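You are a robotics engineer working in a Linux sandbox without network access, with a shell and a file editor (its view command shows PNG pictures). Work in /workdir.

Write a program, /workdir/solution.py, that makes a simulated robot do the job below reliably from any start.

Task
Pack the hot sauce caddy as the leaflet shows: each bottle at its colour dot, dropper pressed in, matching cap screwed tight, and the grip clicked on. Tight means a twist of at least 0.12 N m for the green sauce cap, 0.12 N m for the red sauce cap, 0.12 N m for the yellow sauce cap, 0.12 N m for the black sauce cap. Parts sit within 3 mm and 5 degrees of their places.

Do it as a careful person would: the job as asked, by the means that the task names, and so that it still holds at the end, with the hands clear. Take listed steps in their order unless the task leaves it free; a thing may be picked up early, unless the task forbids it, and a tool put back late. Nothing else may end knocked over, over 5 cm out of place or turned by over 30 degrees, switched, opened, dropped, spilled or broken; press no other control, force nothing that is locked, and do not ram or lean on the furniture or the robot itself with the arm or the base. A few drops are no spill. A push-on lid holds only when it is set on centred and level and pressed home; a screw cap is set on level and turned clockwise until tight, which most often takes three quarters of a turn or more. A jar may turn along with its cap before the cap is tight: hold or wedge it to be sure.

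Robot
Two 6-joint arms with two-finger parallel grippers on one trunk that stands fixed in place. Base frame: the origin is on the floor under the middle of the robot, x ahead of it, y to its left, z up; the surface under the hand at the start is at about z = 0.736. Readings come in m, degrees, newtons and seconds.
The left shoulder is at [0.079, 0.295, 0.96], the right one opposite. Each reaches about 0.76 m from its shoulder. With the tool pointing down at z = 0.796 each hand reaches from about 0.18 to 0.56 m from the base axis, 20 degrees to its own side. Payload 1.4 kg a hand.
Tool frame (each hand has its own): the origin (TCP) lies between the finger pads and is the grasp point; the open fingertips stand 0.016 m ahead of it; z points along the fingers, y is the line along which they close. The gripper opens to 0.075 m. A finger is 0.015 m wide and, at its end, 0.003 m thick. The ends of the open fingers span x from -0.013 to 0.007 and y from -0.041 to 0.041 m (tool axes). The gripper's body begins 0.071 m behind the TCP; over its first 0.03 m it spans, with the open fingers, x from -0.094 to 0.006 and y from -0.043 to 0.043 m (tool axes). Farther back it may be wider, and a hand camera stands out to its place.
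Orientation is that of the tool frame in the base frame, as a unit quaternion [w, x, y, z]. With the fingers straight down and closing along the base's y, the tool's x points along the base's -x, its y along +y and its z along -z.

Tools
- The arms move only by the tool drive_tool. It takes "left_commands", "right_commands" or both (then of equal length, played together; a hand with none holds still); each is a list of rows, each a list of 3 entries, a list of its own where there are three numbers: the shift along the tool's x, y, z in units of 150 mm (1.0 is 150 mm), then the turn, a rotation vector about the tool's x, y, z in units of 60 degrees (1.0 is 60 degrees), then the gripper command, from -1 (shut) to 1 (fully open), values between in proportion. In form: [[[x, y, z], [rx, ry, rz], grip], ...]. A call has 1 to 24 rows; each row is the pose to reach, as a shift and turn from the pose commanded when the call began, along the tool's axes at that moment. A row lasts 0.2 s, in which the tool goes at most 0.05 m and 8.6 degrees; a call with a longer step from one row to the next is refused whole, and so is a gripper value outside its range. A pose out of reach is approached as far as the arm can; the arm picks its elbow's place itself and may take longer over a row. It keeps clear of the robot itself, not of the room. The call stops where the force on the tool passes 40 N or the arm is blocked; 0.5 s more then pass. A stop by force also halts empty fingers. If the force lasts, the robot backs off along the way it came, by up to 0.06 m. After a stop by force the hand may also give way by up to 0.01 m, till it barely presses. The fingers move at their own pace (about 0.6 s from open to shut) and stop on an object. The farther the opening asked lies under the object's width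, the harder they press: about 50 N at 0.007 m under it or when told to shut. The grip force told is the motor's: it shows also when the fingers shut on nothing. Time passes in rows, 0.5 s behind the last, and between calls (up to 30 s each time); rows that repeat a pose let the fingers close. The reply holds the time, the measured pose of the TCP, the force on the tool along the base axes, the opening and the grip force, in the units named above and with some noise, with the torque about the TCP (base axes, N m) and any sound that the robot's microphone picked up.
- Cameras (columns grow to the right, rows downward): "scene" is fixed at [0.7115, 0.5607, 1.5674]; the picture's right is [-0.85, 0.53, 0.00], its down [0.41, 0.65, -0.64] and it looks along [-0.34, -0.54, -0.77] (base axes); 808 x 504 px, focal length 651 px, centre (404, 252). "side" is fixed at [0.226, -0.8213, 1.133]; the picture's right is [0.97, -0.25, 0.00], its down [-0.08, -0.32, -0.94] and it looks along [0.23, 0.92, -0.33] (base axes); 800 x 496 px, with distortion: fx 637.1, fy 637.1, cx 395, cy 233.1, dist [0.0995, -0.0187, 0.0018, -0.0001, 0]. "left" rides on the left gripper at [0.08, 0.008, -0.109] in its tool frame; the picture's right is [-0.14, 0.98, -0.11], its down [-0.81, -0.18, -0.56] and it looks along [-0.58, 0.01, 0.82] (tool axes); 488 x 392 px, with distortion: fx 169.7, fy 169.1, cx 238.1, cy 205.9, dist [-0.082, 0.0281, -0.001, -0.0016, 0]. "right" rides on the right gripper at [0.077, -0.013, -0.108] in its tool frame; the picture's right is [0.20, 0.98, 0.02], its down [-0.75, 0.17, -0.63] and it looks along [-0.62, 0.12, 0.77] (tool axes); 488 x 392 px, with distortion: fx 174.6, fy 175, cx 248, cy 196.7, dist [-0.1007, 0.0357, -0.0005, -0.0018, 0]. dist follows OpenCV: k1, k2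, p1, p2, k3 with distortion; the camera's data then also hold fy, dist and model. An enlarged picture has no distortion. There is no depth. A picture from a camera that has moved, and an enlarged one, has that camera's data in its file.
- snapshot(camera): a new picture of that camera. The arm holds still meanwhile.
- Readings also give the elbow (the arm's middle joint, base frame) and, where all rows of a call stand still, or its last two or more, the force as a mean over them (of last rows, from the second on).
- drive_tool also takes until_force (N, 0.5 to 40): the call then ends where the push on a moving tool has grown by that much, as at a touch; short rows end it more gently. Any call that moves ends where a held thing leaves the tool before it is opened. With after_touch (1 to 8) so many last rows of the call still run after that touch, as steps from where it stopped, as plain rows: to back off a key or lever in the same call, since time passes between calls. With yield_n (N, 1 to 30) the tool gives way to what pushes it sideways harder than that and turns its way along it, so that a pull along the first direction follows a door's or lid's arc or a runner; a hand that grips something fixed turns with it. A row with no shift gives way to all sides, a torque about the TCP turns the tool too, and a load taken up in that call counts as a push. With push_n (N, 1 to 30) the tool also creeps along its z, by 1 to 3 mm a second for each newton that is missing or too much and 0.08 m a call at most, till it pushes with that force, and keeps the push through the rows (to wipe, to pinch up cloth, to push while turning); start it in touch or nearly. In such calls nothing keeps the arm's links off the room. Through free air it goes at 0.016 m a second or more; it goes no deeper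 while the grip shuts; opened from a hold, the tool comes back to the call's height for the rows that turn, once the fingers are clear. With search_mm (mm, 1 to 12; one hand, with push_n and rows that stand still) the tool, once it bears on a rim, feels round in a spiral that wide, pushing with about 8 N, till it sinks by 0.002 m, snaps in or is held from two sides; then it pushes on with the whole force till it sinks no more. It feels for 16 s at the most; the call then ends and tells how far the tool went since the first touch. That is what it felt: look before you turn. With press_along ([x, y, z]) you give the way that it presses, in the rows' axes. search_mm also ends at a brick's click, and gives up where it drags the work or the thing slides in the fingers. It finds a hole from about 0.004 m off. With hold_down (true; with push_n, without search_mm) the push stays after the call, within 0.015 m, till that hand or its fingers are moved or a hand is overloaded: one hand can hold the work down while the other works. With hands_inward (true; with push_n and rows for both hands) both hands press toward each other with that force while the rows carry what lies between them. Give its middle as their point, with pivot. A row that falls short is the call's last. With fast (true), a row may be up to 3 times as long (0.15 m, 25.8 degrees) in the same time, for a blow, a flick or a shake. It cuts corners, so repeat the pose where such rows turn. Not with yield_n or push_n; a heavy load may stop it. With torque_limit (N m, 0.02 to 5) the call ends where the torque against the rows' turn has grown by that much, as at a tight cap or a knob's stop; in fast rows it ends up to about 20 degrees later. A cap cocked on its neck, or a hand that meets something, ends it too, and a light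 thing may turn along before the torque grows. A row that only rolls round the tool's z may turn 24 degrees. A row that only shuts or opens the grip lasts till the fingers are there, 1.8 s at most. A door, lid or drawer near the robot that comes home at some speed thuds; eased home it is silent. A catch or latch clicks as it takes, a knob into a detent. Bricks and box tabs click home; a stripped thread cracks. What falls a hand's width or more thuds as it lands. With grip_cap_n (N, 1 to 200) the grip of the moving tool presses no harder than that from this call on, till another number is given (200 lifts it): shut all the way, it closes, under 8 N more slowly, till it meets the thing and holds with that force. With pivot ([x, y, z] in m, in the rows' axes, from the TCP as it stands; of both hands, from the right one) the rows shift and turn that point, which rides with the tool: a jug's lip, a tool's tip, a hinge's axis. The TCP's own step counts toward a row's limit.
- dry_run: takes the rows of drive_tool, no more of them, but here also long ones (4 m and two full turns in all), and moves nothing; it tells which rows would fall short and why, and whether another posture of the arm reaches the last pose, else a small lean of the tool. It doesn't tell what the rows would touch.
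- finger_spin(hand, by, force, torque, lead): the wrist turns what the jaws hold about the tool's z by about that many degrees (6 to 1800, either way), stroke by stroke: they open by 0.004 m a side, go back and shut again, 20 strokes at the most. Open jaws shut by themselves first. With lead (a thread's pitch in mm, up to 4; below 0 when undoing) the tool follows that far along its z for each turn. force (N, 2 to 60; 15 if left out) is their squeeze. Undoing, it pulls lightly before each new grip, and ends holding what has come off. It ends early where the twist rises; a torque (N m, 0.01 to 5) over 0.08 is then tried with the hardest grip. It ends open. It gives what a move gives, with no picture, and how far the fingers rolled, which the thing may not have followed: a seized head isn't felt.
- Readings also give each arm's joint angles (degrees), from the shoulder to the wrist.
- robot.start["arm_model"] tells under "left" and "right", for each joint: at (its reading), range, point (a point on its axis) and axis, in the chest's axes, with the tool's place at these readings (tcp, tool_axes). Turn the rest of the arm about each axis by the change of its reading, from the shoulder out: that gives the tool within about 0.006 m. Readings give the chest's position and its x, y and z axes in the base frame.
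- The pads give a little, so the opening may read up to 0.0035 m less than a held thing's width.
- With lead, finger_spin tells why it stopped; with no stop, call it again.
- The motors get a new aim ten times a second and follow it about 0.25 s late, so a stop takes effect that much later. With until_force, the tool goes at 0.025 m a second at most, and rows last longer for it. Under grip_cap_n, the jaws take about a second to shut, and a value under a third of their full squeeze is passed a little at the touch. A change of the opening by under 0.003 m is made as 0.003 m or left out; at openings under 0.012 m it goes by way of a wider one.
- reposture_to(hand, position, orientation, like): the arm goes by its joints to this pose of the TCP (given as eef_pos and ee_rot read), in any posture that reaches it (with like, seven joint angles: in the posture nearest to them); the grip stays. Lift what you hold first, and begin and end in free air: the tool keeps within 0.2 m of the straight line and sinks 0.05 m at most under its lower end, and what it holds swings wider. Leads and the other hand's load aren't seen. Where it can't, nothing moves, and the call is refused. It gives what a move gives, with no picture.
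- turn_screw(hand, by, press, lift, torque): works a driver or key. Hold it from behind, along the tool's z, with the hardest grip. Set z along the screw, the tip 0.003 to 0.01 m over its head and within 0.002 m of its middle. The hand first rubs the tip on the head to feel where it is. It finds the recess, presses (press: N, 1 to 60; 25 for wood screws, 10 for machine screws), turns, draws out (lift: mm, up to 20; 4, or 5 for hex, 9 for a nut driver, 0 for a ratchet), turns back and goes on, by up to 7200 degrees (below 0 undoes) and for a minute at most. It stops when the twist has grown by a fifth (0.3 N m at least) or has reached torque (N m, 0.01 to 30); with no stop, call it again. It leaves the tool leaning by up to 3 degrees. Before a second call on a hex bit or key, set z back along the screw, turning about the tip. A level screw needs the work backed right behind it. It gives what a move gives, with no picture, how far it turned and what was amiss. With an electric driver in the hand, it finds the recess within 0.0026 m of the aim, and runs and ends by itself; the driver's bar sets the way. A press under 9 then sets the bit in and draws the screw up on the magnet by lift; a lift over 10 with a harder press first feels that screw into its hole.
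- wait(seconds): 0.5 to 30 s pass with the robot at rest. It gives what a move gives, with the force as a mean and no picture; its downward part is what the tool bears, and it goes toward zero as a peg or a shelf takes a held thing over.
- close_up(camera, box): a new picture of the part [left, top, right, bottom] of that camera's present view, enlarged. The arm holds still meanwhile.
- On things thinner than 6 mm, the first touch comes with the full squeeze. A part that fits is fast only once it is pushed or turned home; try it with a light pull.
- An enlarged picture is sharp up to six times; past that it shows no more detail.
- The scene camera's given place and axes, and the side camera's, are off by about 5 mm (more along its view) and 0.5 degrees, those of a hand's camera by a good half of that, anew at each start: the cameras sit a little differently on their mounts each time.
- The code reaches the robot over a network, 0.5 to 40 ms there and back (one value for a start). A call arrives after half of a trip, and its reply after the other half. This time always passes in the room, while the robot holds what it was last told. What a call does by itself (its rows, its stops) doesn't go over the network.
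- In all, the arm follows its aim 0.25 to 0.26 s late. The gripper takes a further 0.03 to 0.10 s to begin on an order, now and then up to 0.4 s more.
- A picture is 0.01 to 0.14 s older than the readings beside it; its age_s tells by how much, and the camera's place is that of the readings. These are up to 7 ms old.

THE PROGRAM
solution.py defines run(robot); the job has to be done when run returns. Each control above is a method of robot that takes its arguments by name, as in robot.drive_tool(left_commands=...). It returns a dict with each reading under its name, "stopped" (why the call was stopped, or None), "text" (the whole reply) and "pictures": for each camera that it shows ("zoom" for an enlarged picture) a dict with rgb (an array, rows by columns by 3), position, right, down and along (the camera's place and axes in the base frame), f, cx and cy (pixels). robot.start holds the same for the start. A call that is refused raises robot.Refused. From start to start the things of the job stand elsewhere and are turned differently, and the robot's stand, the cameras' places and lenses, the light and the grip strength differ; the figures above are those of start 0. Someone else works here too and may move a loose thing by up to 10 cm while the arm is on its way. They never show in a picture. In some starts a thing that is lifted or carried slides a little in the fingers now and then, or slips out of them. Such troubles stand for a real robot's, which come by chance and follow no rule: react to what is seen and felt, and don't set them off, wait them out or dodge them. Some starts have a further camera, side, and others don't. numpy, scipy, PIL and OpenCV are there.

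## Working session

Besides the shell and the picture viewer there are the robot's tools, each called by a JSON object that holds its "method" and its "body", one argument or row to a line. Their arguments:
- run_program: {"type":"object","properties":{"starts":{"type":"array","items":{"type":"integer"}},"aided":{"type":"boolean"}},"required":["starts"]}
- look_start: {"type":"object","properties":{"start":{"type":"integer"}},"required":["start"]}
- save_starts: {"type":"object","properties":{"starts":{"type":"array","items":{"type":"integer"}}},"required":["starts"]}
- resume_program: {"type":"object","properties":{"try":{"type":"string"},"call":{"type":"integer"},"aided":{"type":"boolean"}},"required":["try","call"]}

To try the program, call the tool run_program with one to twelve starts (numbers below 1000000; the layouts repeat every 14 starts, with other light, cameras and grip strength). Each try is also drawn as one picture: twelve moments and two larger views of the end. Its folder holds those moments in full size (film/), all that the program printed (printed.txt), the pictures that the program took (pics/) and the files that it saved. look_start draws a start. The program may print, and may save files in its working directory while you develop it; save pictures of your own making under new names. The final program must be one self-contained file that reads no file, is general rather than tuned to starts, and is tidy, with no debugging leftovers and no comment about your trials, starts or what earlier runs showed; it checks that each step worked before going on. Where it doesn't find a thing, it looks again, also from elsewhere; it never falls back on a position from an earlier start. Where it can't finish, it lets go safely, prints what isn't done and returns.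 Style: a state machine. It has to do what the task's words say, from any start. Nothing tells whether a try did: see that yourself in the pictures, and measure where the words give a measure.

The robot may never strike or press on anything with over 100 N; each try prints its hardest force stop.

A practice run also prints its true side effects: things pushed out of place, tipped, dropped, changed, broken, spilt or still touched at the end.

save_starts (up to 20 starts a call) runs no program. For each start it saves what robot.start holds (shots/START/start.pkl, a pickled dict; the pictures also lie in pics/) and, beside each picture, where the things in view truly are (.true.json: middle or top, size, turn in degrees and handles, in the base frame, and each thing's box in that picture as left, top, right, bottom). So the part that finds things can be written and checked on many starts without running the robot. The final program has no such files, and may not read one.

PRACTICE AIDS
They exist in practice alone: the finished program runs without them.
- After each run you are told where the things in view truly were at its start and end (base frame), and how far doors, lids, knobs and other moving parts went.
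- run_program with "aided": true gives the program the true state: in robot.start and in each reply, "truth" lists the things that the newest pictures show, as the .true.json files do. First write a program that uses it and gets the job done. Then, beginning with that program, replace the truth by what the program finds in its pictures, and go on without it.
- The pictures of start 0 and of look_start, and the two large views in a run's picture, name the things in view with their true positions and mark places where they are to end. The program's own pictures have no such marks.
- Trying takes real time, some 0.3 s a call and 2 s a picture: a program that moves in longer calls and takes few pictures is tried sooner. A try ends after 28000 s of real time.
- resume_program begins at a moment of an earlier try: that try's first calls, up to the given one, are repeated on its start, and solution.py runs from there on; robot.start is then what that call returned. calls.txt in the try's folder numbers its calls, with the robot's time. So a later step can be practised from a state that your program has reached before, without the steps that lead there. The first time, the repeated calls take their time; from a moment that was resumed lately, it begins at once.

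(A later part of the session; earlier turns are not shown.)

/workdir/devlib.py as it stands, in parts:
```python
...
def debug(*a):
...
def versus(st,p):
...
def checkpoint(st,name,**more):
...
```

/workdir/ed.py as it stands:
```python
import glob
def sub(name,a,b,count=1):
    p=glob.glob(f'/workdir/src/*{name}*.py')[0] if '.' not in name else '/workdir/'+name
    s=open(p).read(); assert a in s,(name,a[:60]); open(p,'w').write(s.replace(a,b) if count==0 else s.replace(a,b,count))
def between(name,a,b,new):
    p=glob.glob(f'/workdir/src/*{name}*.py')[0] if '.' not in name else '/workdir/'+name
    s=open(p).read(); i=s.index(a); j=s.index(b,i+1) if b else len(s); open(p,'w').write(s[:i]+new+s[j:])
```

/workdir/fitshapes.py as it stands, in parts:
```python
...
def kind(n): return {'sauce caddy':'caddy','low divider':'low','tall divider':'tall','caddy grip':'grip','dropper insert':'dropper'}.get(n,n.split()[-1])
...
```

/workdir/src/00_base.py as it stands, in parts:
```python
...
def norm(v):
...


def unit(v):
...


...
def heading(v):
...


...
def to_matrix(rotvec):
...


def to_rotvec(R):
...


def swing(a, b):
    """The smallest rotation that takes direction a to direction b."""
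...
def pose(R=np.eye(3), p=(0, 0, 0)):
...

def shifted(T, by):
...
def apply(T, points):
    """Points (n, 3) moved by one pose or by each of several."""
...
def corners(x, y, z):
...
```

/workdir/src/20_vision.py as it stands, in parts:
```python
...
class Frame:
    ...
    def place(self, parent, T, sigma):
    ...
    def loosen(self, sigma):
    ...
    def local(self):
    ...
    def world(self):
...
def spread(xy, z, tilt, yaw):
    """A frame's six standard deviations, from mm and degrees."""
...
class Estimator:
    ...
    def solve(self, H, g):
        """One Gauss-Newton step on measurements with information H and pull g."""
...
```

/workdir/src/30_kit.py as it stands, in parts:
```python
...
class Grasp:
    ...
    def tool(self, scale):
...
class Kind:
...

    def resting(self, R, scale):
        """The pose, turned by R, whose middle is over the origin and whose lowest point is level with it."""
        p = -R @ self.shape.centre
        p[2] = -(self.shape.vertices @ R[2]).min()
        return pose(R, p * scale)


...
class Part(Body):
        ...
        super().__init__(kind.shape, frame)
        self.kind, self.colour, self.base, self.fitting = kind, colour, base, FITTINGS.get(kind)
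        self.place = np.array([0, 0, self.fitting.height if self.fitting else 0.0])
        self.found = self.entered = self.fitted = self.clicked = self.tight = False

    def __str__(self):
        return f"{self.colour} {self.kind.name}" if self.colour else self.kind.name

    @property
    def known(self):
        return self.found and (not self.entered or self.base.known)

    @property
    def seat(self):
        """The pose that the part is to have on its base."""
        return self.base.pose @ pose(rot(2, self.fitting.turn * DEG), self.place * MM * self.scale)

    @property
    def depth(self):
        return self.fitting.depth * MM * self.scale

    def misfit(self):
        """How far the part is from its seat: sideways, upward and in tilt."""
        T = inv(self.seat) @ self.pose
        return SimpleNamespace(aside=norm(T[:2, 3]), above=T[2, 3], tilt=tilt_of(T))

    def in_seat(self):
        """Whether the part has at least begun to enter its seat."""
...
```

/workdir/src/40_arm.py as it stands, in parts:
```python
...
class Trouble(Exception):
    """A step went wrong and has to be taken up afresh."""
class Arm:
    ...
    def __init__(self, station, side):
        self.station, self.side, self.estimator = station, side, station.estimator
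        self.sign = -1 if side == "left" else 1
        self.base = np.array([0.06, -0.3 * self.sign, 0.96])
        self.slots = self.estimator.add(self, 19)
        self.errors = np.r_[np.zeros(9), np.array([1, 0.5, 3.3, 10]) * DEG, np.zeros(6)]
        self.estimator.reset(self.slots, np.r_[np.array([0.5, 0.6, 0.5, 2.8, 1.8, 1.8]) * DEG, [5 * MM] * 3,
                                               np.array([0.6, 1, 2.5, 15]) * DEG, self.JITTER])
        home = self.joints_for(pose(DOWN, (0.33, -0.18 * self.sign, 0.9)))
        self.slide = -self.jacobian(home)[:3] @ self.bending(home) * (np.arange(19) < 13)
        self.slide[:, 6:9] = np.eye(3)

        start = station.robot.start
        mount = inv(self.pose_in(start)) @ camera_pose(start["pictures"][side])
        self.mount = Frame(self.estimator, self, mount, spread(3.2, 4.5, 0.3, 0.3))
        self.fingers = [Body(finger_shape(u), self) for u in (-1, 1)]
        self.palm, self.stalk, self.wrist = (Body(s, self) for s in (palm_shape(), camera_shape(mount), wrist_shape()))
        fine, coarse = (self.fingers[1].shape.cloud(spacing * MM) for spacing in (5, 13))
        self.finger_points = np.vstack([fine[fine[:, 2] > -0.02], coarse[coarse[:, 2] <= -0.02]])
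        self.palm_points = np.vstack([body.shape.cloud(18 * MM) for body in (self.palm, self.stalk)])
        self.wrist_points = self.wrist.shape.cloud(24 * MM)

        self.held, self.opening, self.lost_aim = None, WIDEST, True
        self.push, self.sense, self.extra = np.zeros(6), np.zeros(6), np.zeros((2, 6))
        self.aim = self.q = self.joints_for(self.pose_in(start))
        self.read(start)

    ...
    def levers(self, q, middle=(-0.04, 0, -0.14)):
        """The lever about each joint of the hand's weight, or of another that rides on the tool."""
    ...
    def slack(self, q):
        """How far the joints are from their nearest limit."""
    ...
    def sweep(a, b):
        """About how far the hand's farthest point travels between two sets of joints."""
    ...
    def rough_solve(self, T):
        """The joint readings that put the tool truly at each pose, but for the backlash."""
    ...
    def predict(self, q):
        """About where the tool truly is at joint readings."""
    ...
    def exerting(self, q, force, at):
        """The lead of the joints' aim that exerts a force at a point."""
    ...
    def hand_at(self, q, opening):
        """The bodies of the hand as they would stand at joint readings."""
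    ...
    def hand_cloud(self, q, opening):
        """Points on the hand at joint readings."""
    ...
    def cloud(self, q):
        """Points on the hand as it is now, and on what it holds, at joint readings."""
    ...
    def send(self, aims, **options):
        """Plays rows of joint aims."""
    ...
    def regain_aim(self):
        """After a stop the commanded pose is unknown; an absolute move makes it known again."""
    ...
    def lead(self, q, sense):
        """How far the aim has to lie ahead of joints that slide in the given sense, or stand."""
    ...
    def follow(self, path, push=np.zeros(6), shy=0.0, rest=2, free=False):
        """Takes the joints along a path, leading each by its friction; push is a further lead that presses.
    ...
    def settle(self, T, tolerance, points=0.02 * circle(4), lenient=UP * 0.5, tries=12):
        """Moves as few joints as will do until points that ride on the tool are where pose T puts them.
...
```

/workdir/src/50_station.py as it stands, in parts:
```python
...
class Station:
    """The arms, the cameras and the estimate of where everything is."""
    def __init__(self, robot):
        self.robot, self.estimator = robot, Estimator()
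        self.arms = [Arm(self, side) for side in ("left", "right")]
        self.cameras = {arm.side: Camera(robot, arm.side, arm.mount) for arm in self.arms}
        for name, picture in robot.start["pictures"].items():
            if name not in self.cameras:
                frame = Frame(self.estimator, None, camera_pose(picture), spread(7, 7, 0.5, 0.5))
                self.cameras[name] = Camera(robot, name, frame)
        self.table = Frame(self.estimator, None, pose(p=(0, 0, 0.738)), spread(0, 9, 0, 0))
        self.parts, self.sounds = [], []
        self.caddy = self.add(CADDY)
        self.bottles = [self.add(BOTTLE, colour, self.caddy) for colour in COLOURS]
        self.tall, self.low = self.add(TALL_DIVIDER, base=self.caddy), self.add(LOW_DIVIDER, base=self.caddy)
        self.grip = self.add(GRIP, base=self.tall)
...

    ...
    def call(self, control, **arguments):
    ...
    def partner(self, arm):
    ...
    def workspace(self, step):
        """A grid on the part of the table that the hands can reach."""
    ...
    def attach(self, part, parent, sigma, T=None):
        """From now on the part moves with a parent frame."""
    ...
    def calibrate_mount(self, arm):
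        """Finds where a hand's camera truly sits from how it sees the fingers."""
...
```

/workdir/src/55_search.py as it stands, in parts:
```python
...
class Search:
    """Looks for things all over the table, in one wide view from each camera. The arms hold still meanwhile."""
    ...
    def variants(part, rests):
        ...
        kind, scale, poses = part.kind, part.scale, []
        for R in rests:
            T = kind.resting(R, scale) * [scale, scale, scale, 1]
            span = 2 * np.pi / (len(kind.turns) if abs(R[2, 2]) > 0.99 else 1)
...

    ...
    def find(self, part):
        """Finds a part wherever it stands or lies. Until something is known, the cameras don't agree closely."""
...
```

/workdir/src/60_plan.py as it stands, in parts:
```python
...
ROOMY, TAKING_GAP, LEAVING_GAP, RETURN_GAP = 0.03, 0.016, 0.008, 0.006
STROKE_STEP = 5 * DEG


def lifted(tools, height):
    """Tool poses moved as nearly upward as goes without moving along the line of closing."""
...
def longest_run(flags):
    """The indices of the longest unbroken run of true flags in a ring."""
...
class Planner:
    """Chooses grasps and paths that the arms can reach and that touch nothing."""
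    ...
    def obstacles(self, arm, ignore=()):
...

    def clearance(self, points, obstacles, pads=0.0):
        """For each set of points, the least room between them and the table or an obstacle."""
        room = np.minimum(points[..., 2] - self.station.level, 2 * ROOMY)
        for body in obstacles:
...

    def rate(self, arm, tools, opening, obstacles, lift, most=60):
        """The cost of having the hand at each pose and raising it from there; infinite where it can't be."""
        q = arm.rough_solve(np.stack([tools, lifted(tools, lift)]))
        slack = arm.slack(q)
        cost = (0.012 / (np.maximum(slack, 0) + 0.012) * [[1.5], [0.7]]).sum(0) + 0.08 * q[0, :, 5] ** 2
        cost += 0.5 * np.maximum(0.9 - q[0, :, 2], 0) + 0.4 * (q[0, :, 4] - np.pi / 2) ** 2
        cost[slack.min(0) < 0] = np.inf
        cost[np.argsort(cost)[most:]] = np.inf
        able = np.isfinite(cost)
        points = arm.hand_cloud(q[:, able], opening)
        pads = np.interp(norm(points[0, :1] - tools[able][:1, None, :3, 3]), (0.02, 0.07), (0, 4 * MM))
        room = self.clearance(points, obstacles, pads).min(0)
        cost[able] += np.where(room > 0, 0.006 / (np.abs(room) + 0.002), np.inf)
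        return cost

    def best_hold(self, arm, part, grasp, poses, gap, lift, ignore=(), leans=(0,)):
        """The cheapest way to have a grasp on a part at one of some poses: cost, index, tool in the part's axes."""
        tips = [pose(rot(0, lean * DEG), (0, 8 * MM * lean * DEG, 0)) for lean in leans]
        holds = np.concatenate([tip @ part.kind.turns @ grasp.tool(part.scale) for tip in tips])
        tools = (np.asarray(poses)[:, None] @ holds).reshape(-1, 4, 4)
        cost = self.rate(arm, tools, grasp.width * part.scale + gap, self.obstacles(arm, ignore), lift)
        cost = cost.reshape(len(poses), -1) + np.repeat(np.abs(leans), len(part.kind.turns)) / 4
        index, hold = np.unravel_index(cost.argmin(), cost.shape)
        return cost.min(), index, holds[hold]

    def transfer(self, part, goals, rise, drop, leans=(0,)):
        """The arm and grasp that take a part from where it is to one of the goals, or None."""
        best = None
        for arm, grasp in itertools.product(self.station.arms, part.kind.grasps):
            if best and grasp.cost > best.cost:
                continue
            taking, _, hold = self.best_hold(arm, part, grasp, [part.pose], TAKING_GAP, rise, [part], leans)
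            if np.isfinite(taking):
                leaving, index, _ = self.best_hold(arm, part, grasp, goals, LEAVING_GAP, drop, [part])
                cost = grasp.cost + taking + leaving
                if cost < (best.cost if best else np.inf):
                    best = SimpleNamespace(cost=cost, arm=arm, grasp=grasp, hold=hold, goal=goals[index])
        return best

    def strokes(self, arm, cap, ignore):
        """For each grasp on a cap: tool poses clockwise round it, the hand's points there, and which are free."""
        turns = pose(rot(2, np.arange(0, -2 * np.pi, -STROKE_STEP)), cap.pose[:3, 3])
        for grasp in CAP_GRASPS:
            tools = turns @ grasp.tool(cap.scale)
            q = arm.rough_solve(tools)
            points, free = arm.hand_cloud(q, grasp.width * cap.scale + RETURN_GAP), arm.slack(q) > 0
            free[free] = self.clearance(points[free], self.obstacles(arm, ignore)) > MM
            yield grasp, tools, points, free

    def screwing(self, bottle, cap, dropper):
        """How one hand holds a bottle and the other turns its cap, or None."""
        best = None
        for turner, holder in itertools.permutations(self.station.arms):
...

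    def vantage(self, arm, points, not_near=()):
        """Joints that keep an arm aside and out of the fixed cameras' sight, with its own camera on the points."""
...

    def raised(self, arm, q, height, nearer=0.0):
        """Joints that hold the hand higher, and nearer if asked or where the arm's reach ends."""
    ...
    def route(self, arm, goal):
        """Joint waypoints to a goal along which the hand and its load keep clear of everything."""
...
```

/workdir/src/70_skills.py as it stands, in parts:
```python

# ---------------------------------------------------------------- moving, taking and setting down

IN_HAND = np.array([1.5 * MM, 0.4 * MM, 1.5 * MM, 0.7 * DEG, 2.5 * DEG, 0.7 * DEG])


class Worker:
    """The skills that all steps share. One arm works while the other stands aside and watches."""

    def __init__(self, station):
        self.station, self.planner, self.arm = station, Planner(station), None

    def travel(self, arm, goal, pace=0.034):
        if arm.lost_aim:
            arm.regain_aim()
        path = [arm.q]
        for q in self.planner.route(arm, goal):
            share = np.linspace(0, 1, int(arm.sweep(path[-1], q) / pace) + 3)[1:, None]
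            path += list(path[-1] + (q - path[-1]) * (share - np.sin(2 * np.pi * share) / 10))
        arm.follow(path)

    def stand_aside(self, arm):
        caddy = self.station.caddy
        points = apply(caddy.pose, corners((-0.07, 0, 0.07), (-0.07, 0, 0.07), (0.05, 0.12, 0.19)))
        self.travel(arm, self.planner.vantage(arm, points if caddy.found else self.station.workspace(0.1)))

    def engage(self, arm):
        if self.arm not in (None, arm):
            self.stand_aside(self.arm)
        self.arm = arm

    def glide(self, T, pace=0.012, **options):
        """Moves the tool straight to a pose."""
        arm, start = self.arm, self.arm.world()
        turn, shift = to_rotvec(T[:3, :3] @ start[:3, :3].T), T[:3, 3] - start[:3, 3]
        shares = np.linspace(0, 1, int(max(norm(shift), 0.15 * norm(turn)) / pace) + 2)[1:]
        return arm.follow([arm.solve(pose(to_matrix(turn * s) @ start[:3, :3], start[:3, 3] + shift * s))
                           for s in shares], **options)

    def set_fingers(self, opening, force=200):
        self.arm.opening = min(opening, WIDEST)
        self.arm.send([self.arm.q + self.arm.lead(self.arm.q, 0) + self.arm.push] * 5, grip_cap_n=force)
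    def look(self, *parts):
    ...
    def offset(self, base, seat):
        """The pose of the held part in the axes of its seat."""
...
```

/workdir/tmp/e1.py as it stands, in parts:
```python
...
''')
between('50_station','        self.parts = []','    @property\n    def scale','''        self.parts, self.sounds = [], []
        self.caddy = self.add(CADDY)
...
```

```bash
cd /workdir && cat > tmp/e2.py <<'EOF'
import sys; sys.path.insert(0,'/workdir')
from ed import *
between('60_plan','    def rate(self','    def strokes(','''    def rate(self, arm, tools, opening, obstacles, lift, most=60):
        """The cost of having the hand at each pose and raising it from there.

        It is infinite where the hand can't be, and for all but the likeliest poses of each row.
        """
        q = arm.rough_solve(np.stack([tools, lifted(tools, lift)]))
        slack, (_, _, elbow, _, yaw, roll) = arm.slack(q), np.moveaxis(q[0], -1, 0)
        cost = np.tensordot((1.5, 0.7), 0.012 / (np.maximum(slack, 0) + 0.012), 1)
        cost += 0.5 * np.maximum(0.9 - elbow, 0) + 0.4 * (yaw - np.pi / 2) ** 2 + 0.08 * roll ** 2
        cost[slack.min(0) < 0] = np.inf
        cost[cost.argsort().argsort() >= most] = np.inf
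        able = np.isfinite(cost)
        points = arm.hand_cloud(q[:, able], opening)
        pads = np.interp(norm(points[0, :1] - tools[able][:1, None, :3, 3]), (0.02, 0.07), (0, 4 * MM))
        room = self.clearance(points, obstacles, pads).min(0)
        cost[able] += np.where(room > 0, 0.006 / (np.abs(room) + 0.002), np.inf)
        return cost

    def holds(self, arm, part, grasp, poses, gap, lift, leans=(0,)):
        """For each pose of a part, the cost of the best way to have a grasp on it, and the tool in the part's axes."""
        tips = [pose(rot(0, lean * DEG), (0, 8 * MM * lean * DEG, 0)) for lean in leans]
        holds = np.concatenate([tip @ part.kind.turns @ grasp.tool(part.scale) for tip in tips])
        cost = self.rate(arm, np.asarray(poses)[:, None] @ holds, min(grasp.width * part.scale + gap, WIDEST),
                         self.obstacles(arm, [part]), lift, 60 // len(poses) + 2)
        cost += np.repeat(np.abs(leans), len(part.kind.turns)) / 4
        return cost.min(1), holds[cost.argmin(1)]

    def transfer(self, part, goals, rise, drop, penalties=0):
        """The arm and grasp that take a part from where it is to the best of some goals, and the cost."""
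        best, leans = SimpleNamespace(cost=np.inf), (0, -5, 5, -9, 9) if part.kind is LOW_DIVIDER else (0,)
        for grasp, arm in itertools.product(sorted(part.kind.grasps, key=lambda g: g.cost), self.station.arms):
            if grasp.cost + np.min(penalties) >= best.cost:
                break
            (taking,), (hold,) = self.holds(arm, part, grasp, [part.pose], TAKING_GAP, rise, leans)
            if grasp.cost + taking < best.cost:
                cost = grasp.cost + taking + self.holds(arm, part, grasp, goals, LEAVING_GAP, drop)[0] + penalties
                if cost.min() < best.cost:
                    best = SimpleNamespace(cost=cost.min(), arm=arm, hold=hold, width=grasp.width * part.scale,
                                           rise=rise, goal=goals[cost.argmin()])
        return best

    def room_for(self, part, poses, others):
        """How far a part would be from the other things at each pose."""
        points = apply(poses, part.kind.cloud * part.scale)
        return self.clearance(points, [other for other in others if other is not part], table=False)

    def berthing(self):
        """The transfer of the caddy to a free place on the table where both hands can work on it."""
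        station, known = self.station, [part for part in self.station.known() if part.kind is not LEAFLET]
        x, y, yaw = corners(np.arange(-4, 7) / 100, np.arange(-24, 25) / 200, np.arange(-24, 25, 6) * DEG).T
        poses = pose(rot(2, yaw), np.column_stack([x + BEST_REACH, y, 0 * x + station.level]))
        hull = ConvexHull(np.vstack([apply(part.sized, part.shape.vertices)[:, :2] for part in known])).equations
        overhang = (poses[:, :2, 3] @ hull[:, :2].T + hull[:, 2]).max(1) + 0.03
        cost = (x / 0.03) ** 2 + (y / 0.08) ** 2 + (yaw / (14 * DEG)) ** 2 + (np.maximum(overhang, 0) / 0.01) ** 2
        for some in np.array_split(np.arange(len(cost)), 20):
            cost[some] += np.interp(self.room_for(station.caddy, poses[some], known), (0, 0.004, 0.012, 0.03), (50, 5, 1, 0))
        chosen = np.argsort(cost)[:30]
        return self.transfer(station.caddy, poses[chosen], 0.018, 0.015, cost[chosen])

    def staging(self, part):
        """The transfer of a part to a free spot from which it gets to its seat in one or two more."""
        station, R = self.station, part.pose[:3, :3]
        turns = list(rot(2, np.arange(1 if part.kind.round else 4) * np.pi / 4))
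        turns += list(rot(2, np.arange(12) * np.pi / 6) @ R) if R[2, 2] < 0.9 else []
        resting = np.array([part.kind.resting(turn, part.scale, part.kind.cloud.mean(0)) for turn in turns])
        spots = sorted([part.spot(), *station.spots], key=lambda spot: abs(spot[0] - BEST_REACH))[:5]
        stops = np.concatenate([shifted(resting, spot) for spot in spots])
        stops = stops[self.room_for(part, stops, [other for other in station.known() if other.kind.grasps]) > 0.012]
        if not len(stops):
            return SimpleNamespace(cost=np.inf)
        costs = np.array([self.holds(arm, part, grasp, [*stops, part.seat], TAKING_GAP, 0.025)[0] + grasp.cost / 2
                          for grasp, arm in itertools.product(part.kind.grasps, station.arms)])
        hops = (costs[:, :-1, None] + costs[:, None]).min(0) + 2
        return self.transfer(part, stops, 0.015, 0.015, np.minimum(hops[:, -1], (hops[:, :-1] + hops[:, -1]).min(1)))

''')
sub('60_plan','''    def clearance(self, points, obstacles, pads=0.0):
        """For each set of points, the least room between them and the table or an obstacle."""
        room = np.minimum(points[..., 2] - self.station.level, 2 * ROOMY)''','''    def clearance(self, points, obstacles, pads=0.0, table=True):
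        """For each set of points, the least room between them and the table or an obstacle."""
        room = np.minimum(points[..., 2] - self.station.level * table, 2 * ROOMY)''')
sub('60_plan','STROKE_STEP = 5 * DEG','STROKE_STEP = 5 * DEG\nBEST_REACH = 0.39  # how far ahead both hands have the most freedom at the height of the caps')
sub('30_kit','''    def resting(self, R, scale):
        """The pose, turned by R, whose middle is over the origin and whose lowest point is level with it."""
        p = -R @ self.shape.centre''','''    def resting(self, R, scale, middle):
        """The pose, turned by R, that has a middle point over the origin and the lowest point level with it."""
        p = -R @ middle''')
sub('55_search','kind.resting(R, scale)','kind.resting(R, scale, kind.shape.centre)')
sub('30_kit','''    def misfit(self):''','''    def spot(self):
        """The place under the part's middle on which it rests."""
        points = apply(self.sized, self.kind.cloud)
        return np.r_[points[:, :2].mean(0), points[:, 2].min()]

    def misfit(self):''')
between('60_plan','    def screwing(','    def vantage(','''    def screwing(self, cap):
        """How one hand holds a bottle and the other turns its cap, or None."""
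        best, bottle = None, cap.base
        width, tops = NECK_GRASPS[0].width * bottle.scale, [part for part in self.station.parts if part.base is bottle]
        holds = np.concatenate([BOTTLE.turns @ grasp.tool(bottle.scale) for grasp in NECK_GRASPS])
        for turner, holder in itertools.permutations(self.station.arms):
            costs = self.rate(holder, bottle.pose @ holds, width + TAKING_GAP, self.obstacles(holder, [bottle]), 0.04)
            strokes = list(self.strokes(turner, cap, tops)) if np.isfinite(costs).any() else ()
            for k in np.argsort(costs)[:min(np.isfinite(costs).sum(), 10)]:
                hand = holder.hand_at(holder.rough_solve(bottle.pose @ holds[k]), width)
                for grasp, tools, points, free in strokes:
                    free = free.copy()
                    free[free] = self.clearance(points[free], hand) > 6 * MM
                    run = longest_run(free)[:19]
                    cost = costs[k] + 40 / max(len(run) - 1, 1) + 14 * (grasp.slant - 0.24) ** 2
                    if len(run) > 4 and (not best or cost < best.cost):
                        best = SimpleNamespace(cost=cost, arm=holder, hold=holds[k], width=width, turner=turner,
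                                               stroke=tools[run], slant=grasp.slant)
        return best

''')
between('60_plan','    def strokes(','    def screwing(','''    def strokes(self, arm, cap, ignore):
        """For each grasp on a cap: tool poses clockwise round the origin, the hand's points on the cap when it is
        screwed down, and at which of the poses the hand is free."""
        turns = pose(rot(2, np.arange(0, -2 * np.pi, -STROKE_STEP)))
        places = apply(cap.base.sized, np.outer((SCREWED_DOWN, cap.fitting.height + 3), UP * MM))
        for grasp in CAP_GRASPS:
            tools = turns @ grasp.tool(cap.scale)
            q = arm.rough_solve(shifted(tools, places[:, None]))
            points, free = arm.hand_cloud(q[0], grasp.width * cap.scale + RETURN_GAP), arm.slack(q).min(0) > 0
            free[free] = self.clearance(points[free], self.obstacles(arm, ignore)) > MM
            yield grasp, tools, points, free

''')
open('/workdir/src/70_skills.py','w').write('''

# ---------------------------------------------------------------- moving, taking and setting down

IN_HAND = np.array([1.5 * MM, 0.4 * MM, 1.5 * MM, 0.7 * DEG, 2.5 * DEG, 0.7 * DEG])
TIGHT = 0.22  # N m; well over what is asked, as the reading is rough


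class Worker:
    """The skills that all steps share. One arm works while the other stands aside and watches."""

    def __init__(self, station):
        self.station, self.planner, self.arm = station, Planner(station), None

    # moving

    def travel(self, arm, goal, pace=0.034):
        if arm.lost_aim:
            arm.regain_aim()
        path = [arm.q]
        for q in self.planner.route(arm, goal):
            share = np.linspace(0, 1, int(arm.sweep(path[-1], q) / pace) + 3)[1:, None]
            path += list(path[-1] + (q - path[-1]) * (share - np.sin(2 * np.pi * share) / 10))
        arm.follow(path)

    def stand_aside(self, arm):
        points = apply(self.station.caddy.pose, corners((-0.07, 0, 0.07), (-0.07, 0, 0.07), (0.05, 0.12, 0.19)))
        self.travel(arm, self.planner.vantage(arm, points))

    def engage(self, arm):
        if self.arm is not arm:
            self.stand_aside(self.station.partner(arm))
        self.arm = arm

    def glide(self, T, pace=0.012, **options):
        """Moves the tool straight to a pose."""
        arm, start = self.arm, self.arm.world()
        turn, shift = to_rotvec(T[:3, :3] @ start[:3, :3].T), T[:3, 3] - start[:3, 3]
        shares = np.linspace(0, 1, int(max(norm(shift), 0.15 * norm(turn)) / pace) + 2)[1:]
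        arm.follow([arm.solve(pose(to_matrix(turn * s) @ start[:3, :3], start[:3, 3] + shift * s)) for s in shares],
                   **options)

    def set_fingers(self, opening, force=200):
        self.arm.opening = min(opening, WIDEST)
        self.arm.send([self.arm.q + self.arm.lead(self.arm.q, 0) + self.arm.push] * 5, grip_cap_n=force)

    def let_go(self, rise=0.045):
        """Stops pressing, opens the fingers a little and raises the hand."""
        arm = self.arm
        arm.follow([arm.q] * 2, rest=0)
        arm.held = None
        self.set_fingers(max(arm.opening, arm.gap + LEAVING_GAP + 2 * MM) if arm.opening < arm.gap else arm.opening)
        self.glide(lifted(arm.world(), 0.02), 0.007)
        arm.follow(np.linspace(arm.q, self.planner.raised(arm, arm.q, rise - 0.02), 3)[1:])

    # seeing

    def sight(self, *parts, looseness=1.0):
        """Locates parts that may have shifted a little, each after those that it stands on."""
        station = self.station
        for attempt in (1, 3):
            for part in parts:
                part.frame.loosen((IN_HAND if part.frame.parent in station.arms else part.play) * looseness * attempt)
            parts = [part for part, seen in zip(parts, station.look(*parts)) if not seen]
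            looseness = 1
        return not parts

    def require(self, *parts, looseness=1.0):
        if not self.sight(*parts, looseness=looseness):
            raise Trouble(f"the {' or the '.join(map(str, parts))} isn't where it was")

    # taking

    def grasp(self, part, plan):
        """Brings the open hand over a part, makes sure that the part is still there, and shuts the fingers on it."""
        self.engage(plan.arm)
        arm = self.arm
        arm.opening = min(plan.width + TAKING_GAP, WIDEST)
        self.travel(arm, self.planner.raised(arm, arm.solve(part.pose @ plan.hold), 0.045))
        self.require(part)
        target = part.pose @ plan.hold
        self.glide(lifted(target, 0.025), 0.008, free=True)
        self.glide(target, 0.006, free=True)
        miss = arm.settle(target, 0.9 * MM, tries=6)
        if miss > 4 * MM:
            raise Trouble(f"the hand doesn't get to the {part}")
        self.set_fingers(0)
        debug("grasp", versus(self.station, part), "miss %.1f gap %.1f of %.1f" % (miss / MM, arm.gap / MM, plan.width / MM))  # DEV
        if not -4.5 * MM < arm.gap - plan.width < 3 * MM:
            raise Trouble(f"the fingers missed the {part}")

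    def lift(self, part, plan, rise):
        """Lifts a part that the fingers have centred between them."""
        arm = self.arm
        T = inv(arm.world()) @ part.pose
        pinch, across = apply(plan.hold, [PAD])[0], unit(plan.hold[:3, 1] * [1, 1, 0])
        R = swing(T[:3, :3] @ across, [0, 1, 0]) @ T[:3, :3]
        T = pose(R, apply(T, [pinch])[0] * [1, 0, 1] - R @ pinch)
        self.station.attach(part, arm, IN_HAND, arm.world() @ T)
        arm.held, arm.width, part.entered = part, arm.gap, False
        if rise:
            self.glide(lifted(arm.world(), rise), 0.006)
        self.require(part, looseness=0)
        debug("held", versus(self.station, part), to_rotvec(part.frame.T[:3, :3] @ R.T) / DEG, (part.frame.T - T)[:3, 3] / MM)  # DEV

    def take(self, part, plan):
        self.grasp(part, plan)
        if part.kind in (CADDY, BOTTLE, CAP) and not part.entered:
            self.station.spots.append(part.spot())
        self.lift(part, plan, plan.rise)

    # setting down

    def tool_for(self, goal):
        """The tool pose that puts the held part at a pose."""
        return goal @ inv(self.arm.held.frame.local())

    def best_turn(self, goal, drop):
        """The turn of the held part about its axis that suits the arm best at a goal."""
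        arm, turns = self.arm, self.arm.held.kind.turns
        cost = self.planner.rate(arm, self.tool_for(goal @ turns), arm.gap + LEAVING_GAP,
                                 self.planner.obstacles(arm), drop)
        if not np.isfinite(cost.min()):
            raise Trouble(f"the {arm.held} can't be set down as it is held")
        return turns[cost.argmin()]

    def put_down(self, goal):
        """Sets the held part down on the table or on a board."""
        station, arm, part = self.station, self.arm, self.arm.held
        goal = inv(station.table.world()) @ goal @ self.best_turn(goal, 0.012)
        self.travel(arm, arm.solve(self.tool_for(shifted(station.table.world() @ goal, 0.018 * UP))))
        self.require(part)
        goal = station.table.world() @ goal
        self.glide(self.tool_for(shifted(goal, 5 * MM * UP)), 0.005, free=True)
        arm.settle(self.tool_for(shifted(goal, 5 * MM * UP)), 1.5 * MM, self.foot(), tries=4)
        self.glide(self.tool_for(shifted(goal, -2 * MM * UP)), 0.003)
        station.attach(part, station.table, spread(2, 0, 0, 2) if part.kind in GROUNDED else spread(2, 1, 1, 2), goal)
        self.let_go()
        self.require(part)
        debug("put down", versus(station, part))  # DEV

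    def foot(self):
        """Points round the lower end of the held part, in the tool's axes."""
        part = self.arm.held
        x, y, _ = part.shape.vertices.max(0) * part.scale
        return apply(part.frame.local(), corners((-x, x), (-y, y), (0,)))

    def over_seat(self, height, aside=(0, 0, 0)):
        """The tool pose that has the held part over its seat."""
        return self.tool_for(self.arm.held.seat @ pose(p=aside + height * UP) @ self.turn)

    def swing_down(self, depth):
        return np.eye(6)[1] * depth / self.arm.levers(self.arm.q, self.foot().mean(0))[1]

    def poise(self, entry, tries=12):
        """Holds the part just off a tool pose, so that the shoulder alone can swing it down there."""
        arm, foot = self.arm, self.foot()
        q = arm.rough_solve(entry)
        above = arm.predict(q - self.swing_down(2.5 * MM))
        way = unit((apply(above, foot) - apply(arm.predict(q), foot)).mean(0))
        return arm.settle(above, arm.held.fitting.play * MM, foot, 0.8 * way, tries)

    def line_up(self):
        """Holds the part over its seat, by sight."""
        arm, part = self.arm, self.arm.held
        self.travel(arm, self.planner.raised(arm, arm.solve(self.over_seat(part.depth)), 0.018))
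        for attempt in range(4):
            self.sight_fitting(part, 1 / (1 + 4 * attempt))
            miss = self.poise(self.over_seat(part.depth), 0)
            debug("line_up", "%.2f" % (miss / MM), versus(self.station, part), "||", versus(self.station, part.base))  # DEV
            if miss < 2 * part.fitting.play * MM:
                break
            if not attempt:
                self.glide(self.over_seat(part.depth + 0.009), 0.004, free=True)
            self.poise(self.over_seat(part.depth))

    def sight_fitting(self, part, looseness=1.0):
        """Locates a part and its base; a bottle also shows by what sits on it."""
        station, base = self.station, part.base
        tops = [top for top in station.droppers + station.caps if top.base is base and top.fitted and top is not part]
        for attempt in (1, 3):
            base.frame.loosen(base.play * looseness * attempt)
            if any(station.look(*tops, base)):
                return self.require(part, looseness=looseness)
            looseness = 1
        raise Trouble(f"the {base} isn't where it was")

    def peck(self, tries=8):
        """Dips the held part at the opening of its seat, a little elsewhere each time, until it goes in."""
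        arm, part = self.arm, self.arm.held
        for attempt in range(tries):
            aside = part.fitting.play * MM * np.sqrt(max(attempt - 1, 0)) * rot(2, 2.4 * attempt)[:, 0]
            self.poise(self.over_seat(part.depth, aside))
            for _ in range(2):
                over = part.misfit().above - part.depth
                arm.follow(np.linspace(arm.q, arm.q + self.swing_down(over + 4.5 * MM), 4)[1:])
                debug("peck", attempt, offset(part), "of %.1f" % (part.depth / MM), arm.force)  # DEV
                if part.misfit().above < part.depth - min(2.5 * MM, 0.35 * part.depth):
                    return
            arm.follow([arm.q - self.swing_down(3.5 * MM)])
        raise Trouble(f"the {part} doesn't enter its seat")

    def press(self, part, most):
        """Presses down on a part harder and harder, till it clicks if it is one that does."""
        arm, sounds = self.arm, self.station.sounds
        for force in np.linspace(0, most, int(np.ceil(most / 3)) + 1)[1:] if part.fitting.clicks else [most]:
            part.clicked |= part.fitting.clicks and any("snap" in sound or "click" in sound for sound in sounds)
            if not part.clicked:
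                arm.follow([arm.q] * 3, arm.exerting(arm.q, -force * UP, part.centre))
                debug("press %d" % force, offset(part), arm.force, sounds)  # DEV
        part.clicked |= part.fitting.clicks and any("snap" in sound or "click" in sound for sound in sounds)

    def insert(self):
        """Puts the held part into its seat and lets go."""
        arm, part = self.arm, self.arm.held
        if part.in_seat():
            self.turn = pose(rot(2, heading((inv(part.seat) @ part.pose)[:3, 0])))
        else:
            self.turn = self.best_turn(part.seat, part.depth)
            self.line_up()
            self.peck()
        self.station.sounds.clear()
        if part.kind is BOTTLE:
            self.glide(self.over_seat(2.5 * MM), 0.004)
            self.sight_fitting(part, 0.5)
            arm.settle(self.over_seat(2.5 * MM), 0.7 * MM, self.foot(), tries=6)
        if not part.fitting.clicks:
            self.glide(self.over_seat(0), 0.004)
            self.glide(self.over_seat(-2 * MM), 0.004)
        if part.fitting.force:
            self.press(part, part.fitting.force)
        debug("down", offset(part), arm.force)  # DEV
        if part.misfit().above > 0.012:
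            raise Trouble(f"the {part} is stuck on its way in")
        self.station.attach(part, part.base.frame, spread(1, 1.5, 1, 1))
        part.entered = True
        self.let_go()
        self.sight_fitting(part)
        debug("inserted", offset(part), versus(self.station, part), "||", versus(self.station, part.base))  # DEV

    def push_home(self, part, arm, hold):
        """Presses a part that stands in its seat with the tips of the shut fingers."""
        self.engage(arm)
        arm.opening = 0
        self.travel(arm, self.planner.raised(arm, arm.solve(part.pose @ hold), 0.02))
        self.sight_fitting(part)
        self.glide(shifted(part.pose @ hold, 3 * MM * UP), 0.005, free=True)
        arm.settle(shifted(part.pose @ hold, 3 * MM * UP), 0.6 * MM)
        self.station.sounds.clear()
        self.glide(shifted(part.pose @ hold, -MM * UP), 0.003)
        self.press(part, 33)
        self.let_go()
        part.frame.loosen(spread(0.3, 2, 1, 0))
        self.sight_fitting(part)

    # screwing

    def twist(self):
        """The torque about the upright that the tool meets."""
        return np.mean([self.station.call("wait", seconds=0.5)[self.arm.side + "_ft_torque"][2] for _ in range(3)])

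    def screw(self, cap, plan):
        """Turns a cap stroke by stroke, with a grip that slips before the thread can strip, till it is tight."""
        station, arm, force = self.station, plan.turner, 20
        self.arm, arm.opening = arm, CAP_GRASPS[0].width * cap.scale + RETURN_GAP
        opening, stroke = arm.opening, shifted(plan.stroke, cap.pose[:3, 3])
        self.travel(arm, self.planner.raised(arm, arm.solve(stroke[0]), 0.035))
        self.sight_fitting(cap, 0.5)
        stroke = shifted(plan.stroke, cap.pose[:3, 3])
        arm.settle(lifted(stroke[0], 0.02), MM, tries=4)
        self.glide(stroke[0], 0.006, free=True)
        arm.settle(stroke[0], 0.8 * MM, tries=4)
        arm.follow([arm.solve(T) for T in stroke])
        idle = self.twist()
        for _ in range(int(1500 * DEG / STROKE_STEP / (len(stroke) - 1))):
            arm.follow([arm.solve(T) for T in stroke[::-1]], free=True)
            cap.frame.loosen(spread(0.1, 0.8, 0.1, 0))
            cap.base.frame.loosen(spread(0.7, 0, 0.2, 0))
            station.look(cap)
            stroke = shifted(plan.stroke, cap.pose[:3, 3])
            down = cap.misfit().above < (SCREWED_DOWN + 1.5 - cap.place[2]) * MM * cap.scale
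            force += 4 * down
            arm.settle(stroke[0], 0.6 * MM, tries=4)
            self.set_fingers(0, force)
            path = [arm.solve(T) for T in stroke]
            arm.follow(path, [arm.exerting(q, -8 * UP, cap.centre) for q in path])
            twist = arm.torque[2] - idle
            twist = self.twist() - idle if twist > 0.7 * TIGHT else twist
            debug("stroke", offset(cap), "force %d twist %.2f idle %.2f gap %.1f" % (force, twist, idle, arm.gap / MM), arm.force, versus(station, cap).split("|")[-1], versus(station, cap.base).split("|")[-1])  # DEV
            arm.follow([arm.q] * 2, rest=0)
            self.set_fingers(opening)
            if down and twist > TIGHT:
                cap.tight, cap.place[2] = True, SCREWED_DOWN
                break
        self.let_go()
        self.stand_aside(arm)
''')
sub('30_kit','''    def spot(self):''','''    @property
    def play(self):
        """How far the part may shift unseen where it rests."""
        if not self.entered:
            return spread(1.5, 0.05, 0.03, 1) if self.kind in GROUNDED else spread(2, 0.3, 0.2, 2)
        return {BOTTLE: spread(1.5, 0.1, 0.1, 0), TALL_DIVIDER: spread(0.3, 0.1, 0.6, 0.2)}.get(
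            self.kind, spread(0.1, 0.1, 0.1, 0.1))

    def spot(self):''')
sub('50_station','self.parts, self.sounds = [], []','self.parts, self.sounds, self.spots = [], [], []')
sub('40_arm','self.held, self.opening, self.lost_aim = None, WIDEST, True','self.held, self.width, self.opening, self.lost_aim = None, 0.0, WIDEST, True')
sub('70_skills','self.station, self.planner, self.arm = station, Planner(station), None','self.station, self.planner, self.arm, self.turn = station, Planner(station), None, np.eye(4)')
open('/workdir/src/80_job.py','w').write('''

# ---------------------------------------------------------------- the job

class State(Enum):
    SURVEY = auto()
    CADDY = auto()
    DOTS = auto()
    DIVIDERS = auto()
    BOTTLES = auto()
    DROPPERS = auto()
    CAPS = auto()
    GRIP = auto()
    INSPECT = auto()
    RECOVER = auto()
    GIVE_UP = auto()
    DONE = auto()


class Job:
    """The state machine. Each state does one piece of work, checks it, and names the next state."""

    TRIES, TROUBLES = 7, 20

    def __init__(self, robot):
        self.robot, self.station = robot, Station(robot)
        self.worker = Worker(self.station)
        self.planner = self.worker.planner
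        self.tries, self.troubles, self.eyes = Counter(), 0, []
        self.berthed, self.dots, self.dots_read = False, np.zeros((len(CELLS), len(COLOURS))), False

    def run(self, state=State.SURVEY):
        while state is not State.DONE:
            checkpoint(self, state)  # DEV
            try:
                state = getattr(self, state.name.lower())()
            except (Trouble, self.robot.Refused) as trouble:
                print(f"{state.name}: {trouble}")
                debug("TROUBLE", state.name, trouble)  # DEV
                self.troubles += 1
                if state is State.GIVE_UP:
                    break
                state = State.RECOVER if self.troubles < self.TROUBLES else State.GIVE_UP
        print("Not done: " + ", ".join(self.undone()) if self.undone() else "The caddy is packed.")

    def undone(self):
        return ([f"the {part} isn't in its place" for part in self.station.parts if part.base and not part.fitted]
                + [f"the {cap} isn't tight" for cap in self.station.caps if not cap.tight])

    def survey(self):
        """Looks over the table from a new vantage, checks what is known and searches for what isn't."""
        station, worker, first = self.station, self.worker, not self.eyes
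        for arm in station.arms:
            arm.opening = arm.opening if arm.held else 0.04
            worker.travel(arm, self.planner.vantage(arm, station.workspace(0.1), self.eyes[-6:]))
            self.eyes.append(arm.mount.world()[:3, 3])
            if first:
                station.calibrate_mount(arm)
        worker.arm = None
        for part in station.known():
            if part.kind.grasps and part.frame.parent is station.table:
                part.found = worker.sight(part)
        missing = [part for part in station.parts if not part.found]
        if any(part.kind.grasps for part in missing):
            search = Search(station)
            for part in missing:
                search.find(part)
                debug("found" if part.found else "MISSING", versus(station, part))  # DEV
        again = first and not all(part.found for part in station.parts if part.kind.grasps)
        return State.SURVEY if again else State.CADDY

    def caddy(self):
        """Brings the caddy to where both hands can work on it."""
        caddy = self.station.caddy
        if not caddy.found:
            raise Trouble("the caddy isn't in sight")
        if not self.berthed:
            plan = self.planner.berthing()
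            debug("berth %.1f" % plan.cost, plan.goal[:3, 3] / MM, heading(plan.goal[:3, 0]) / DEG) if np.isfinite(plan.cost) else 0  # DEV
            if not np.isfinite(plan.cost):
                raise Trouble("no hand can move the caddy")
            self.worker.take(caddy, plan)
            self.worker.put_down(plan.goal)
            self.berthed, self.worker.arm = True, None
        return State.DOTS
''')
EOF
python3 tmp/e2.py
```

```text
(no output)
```

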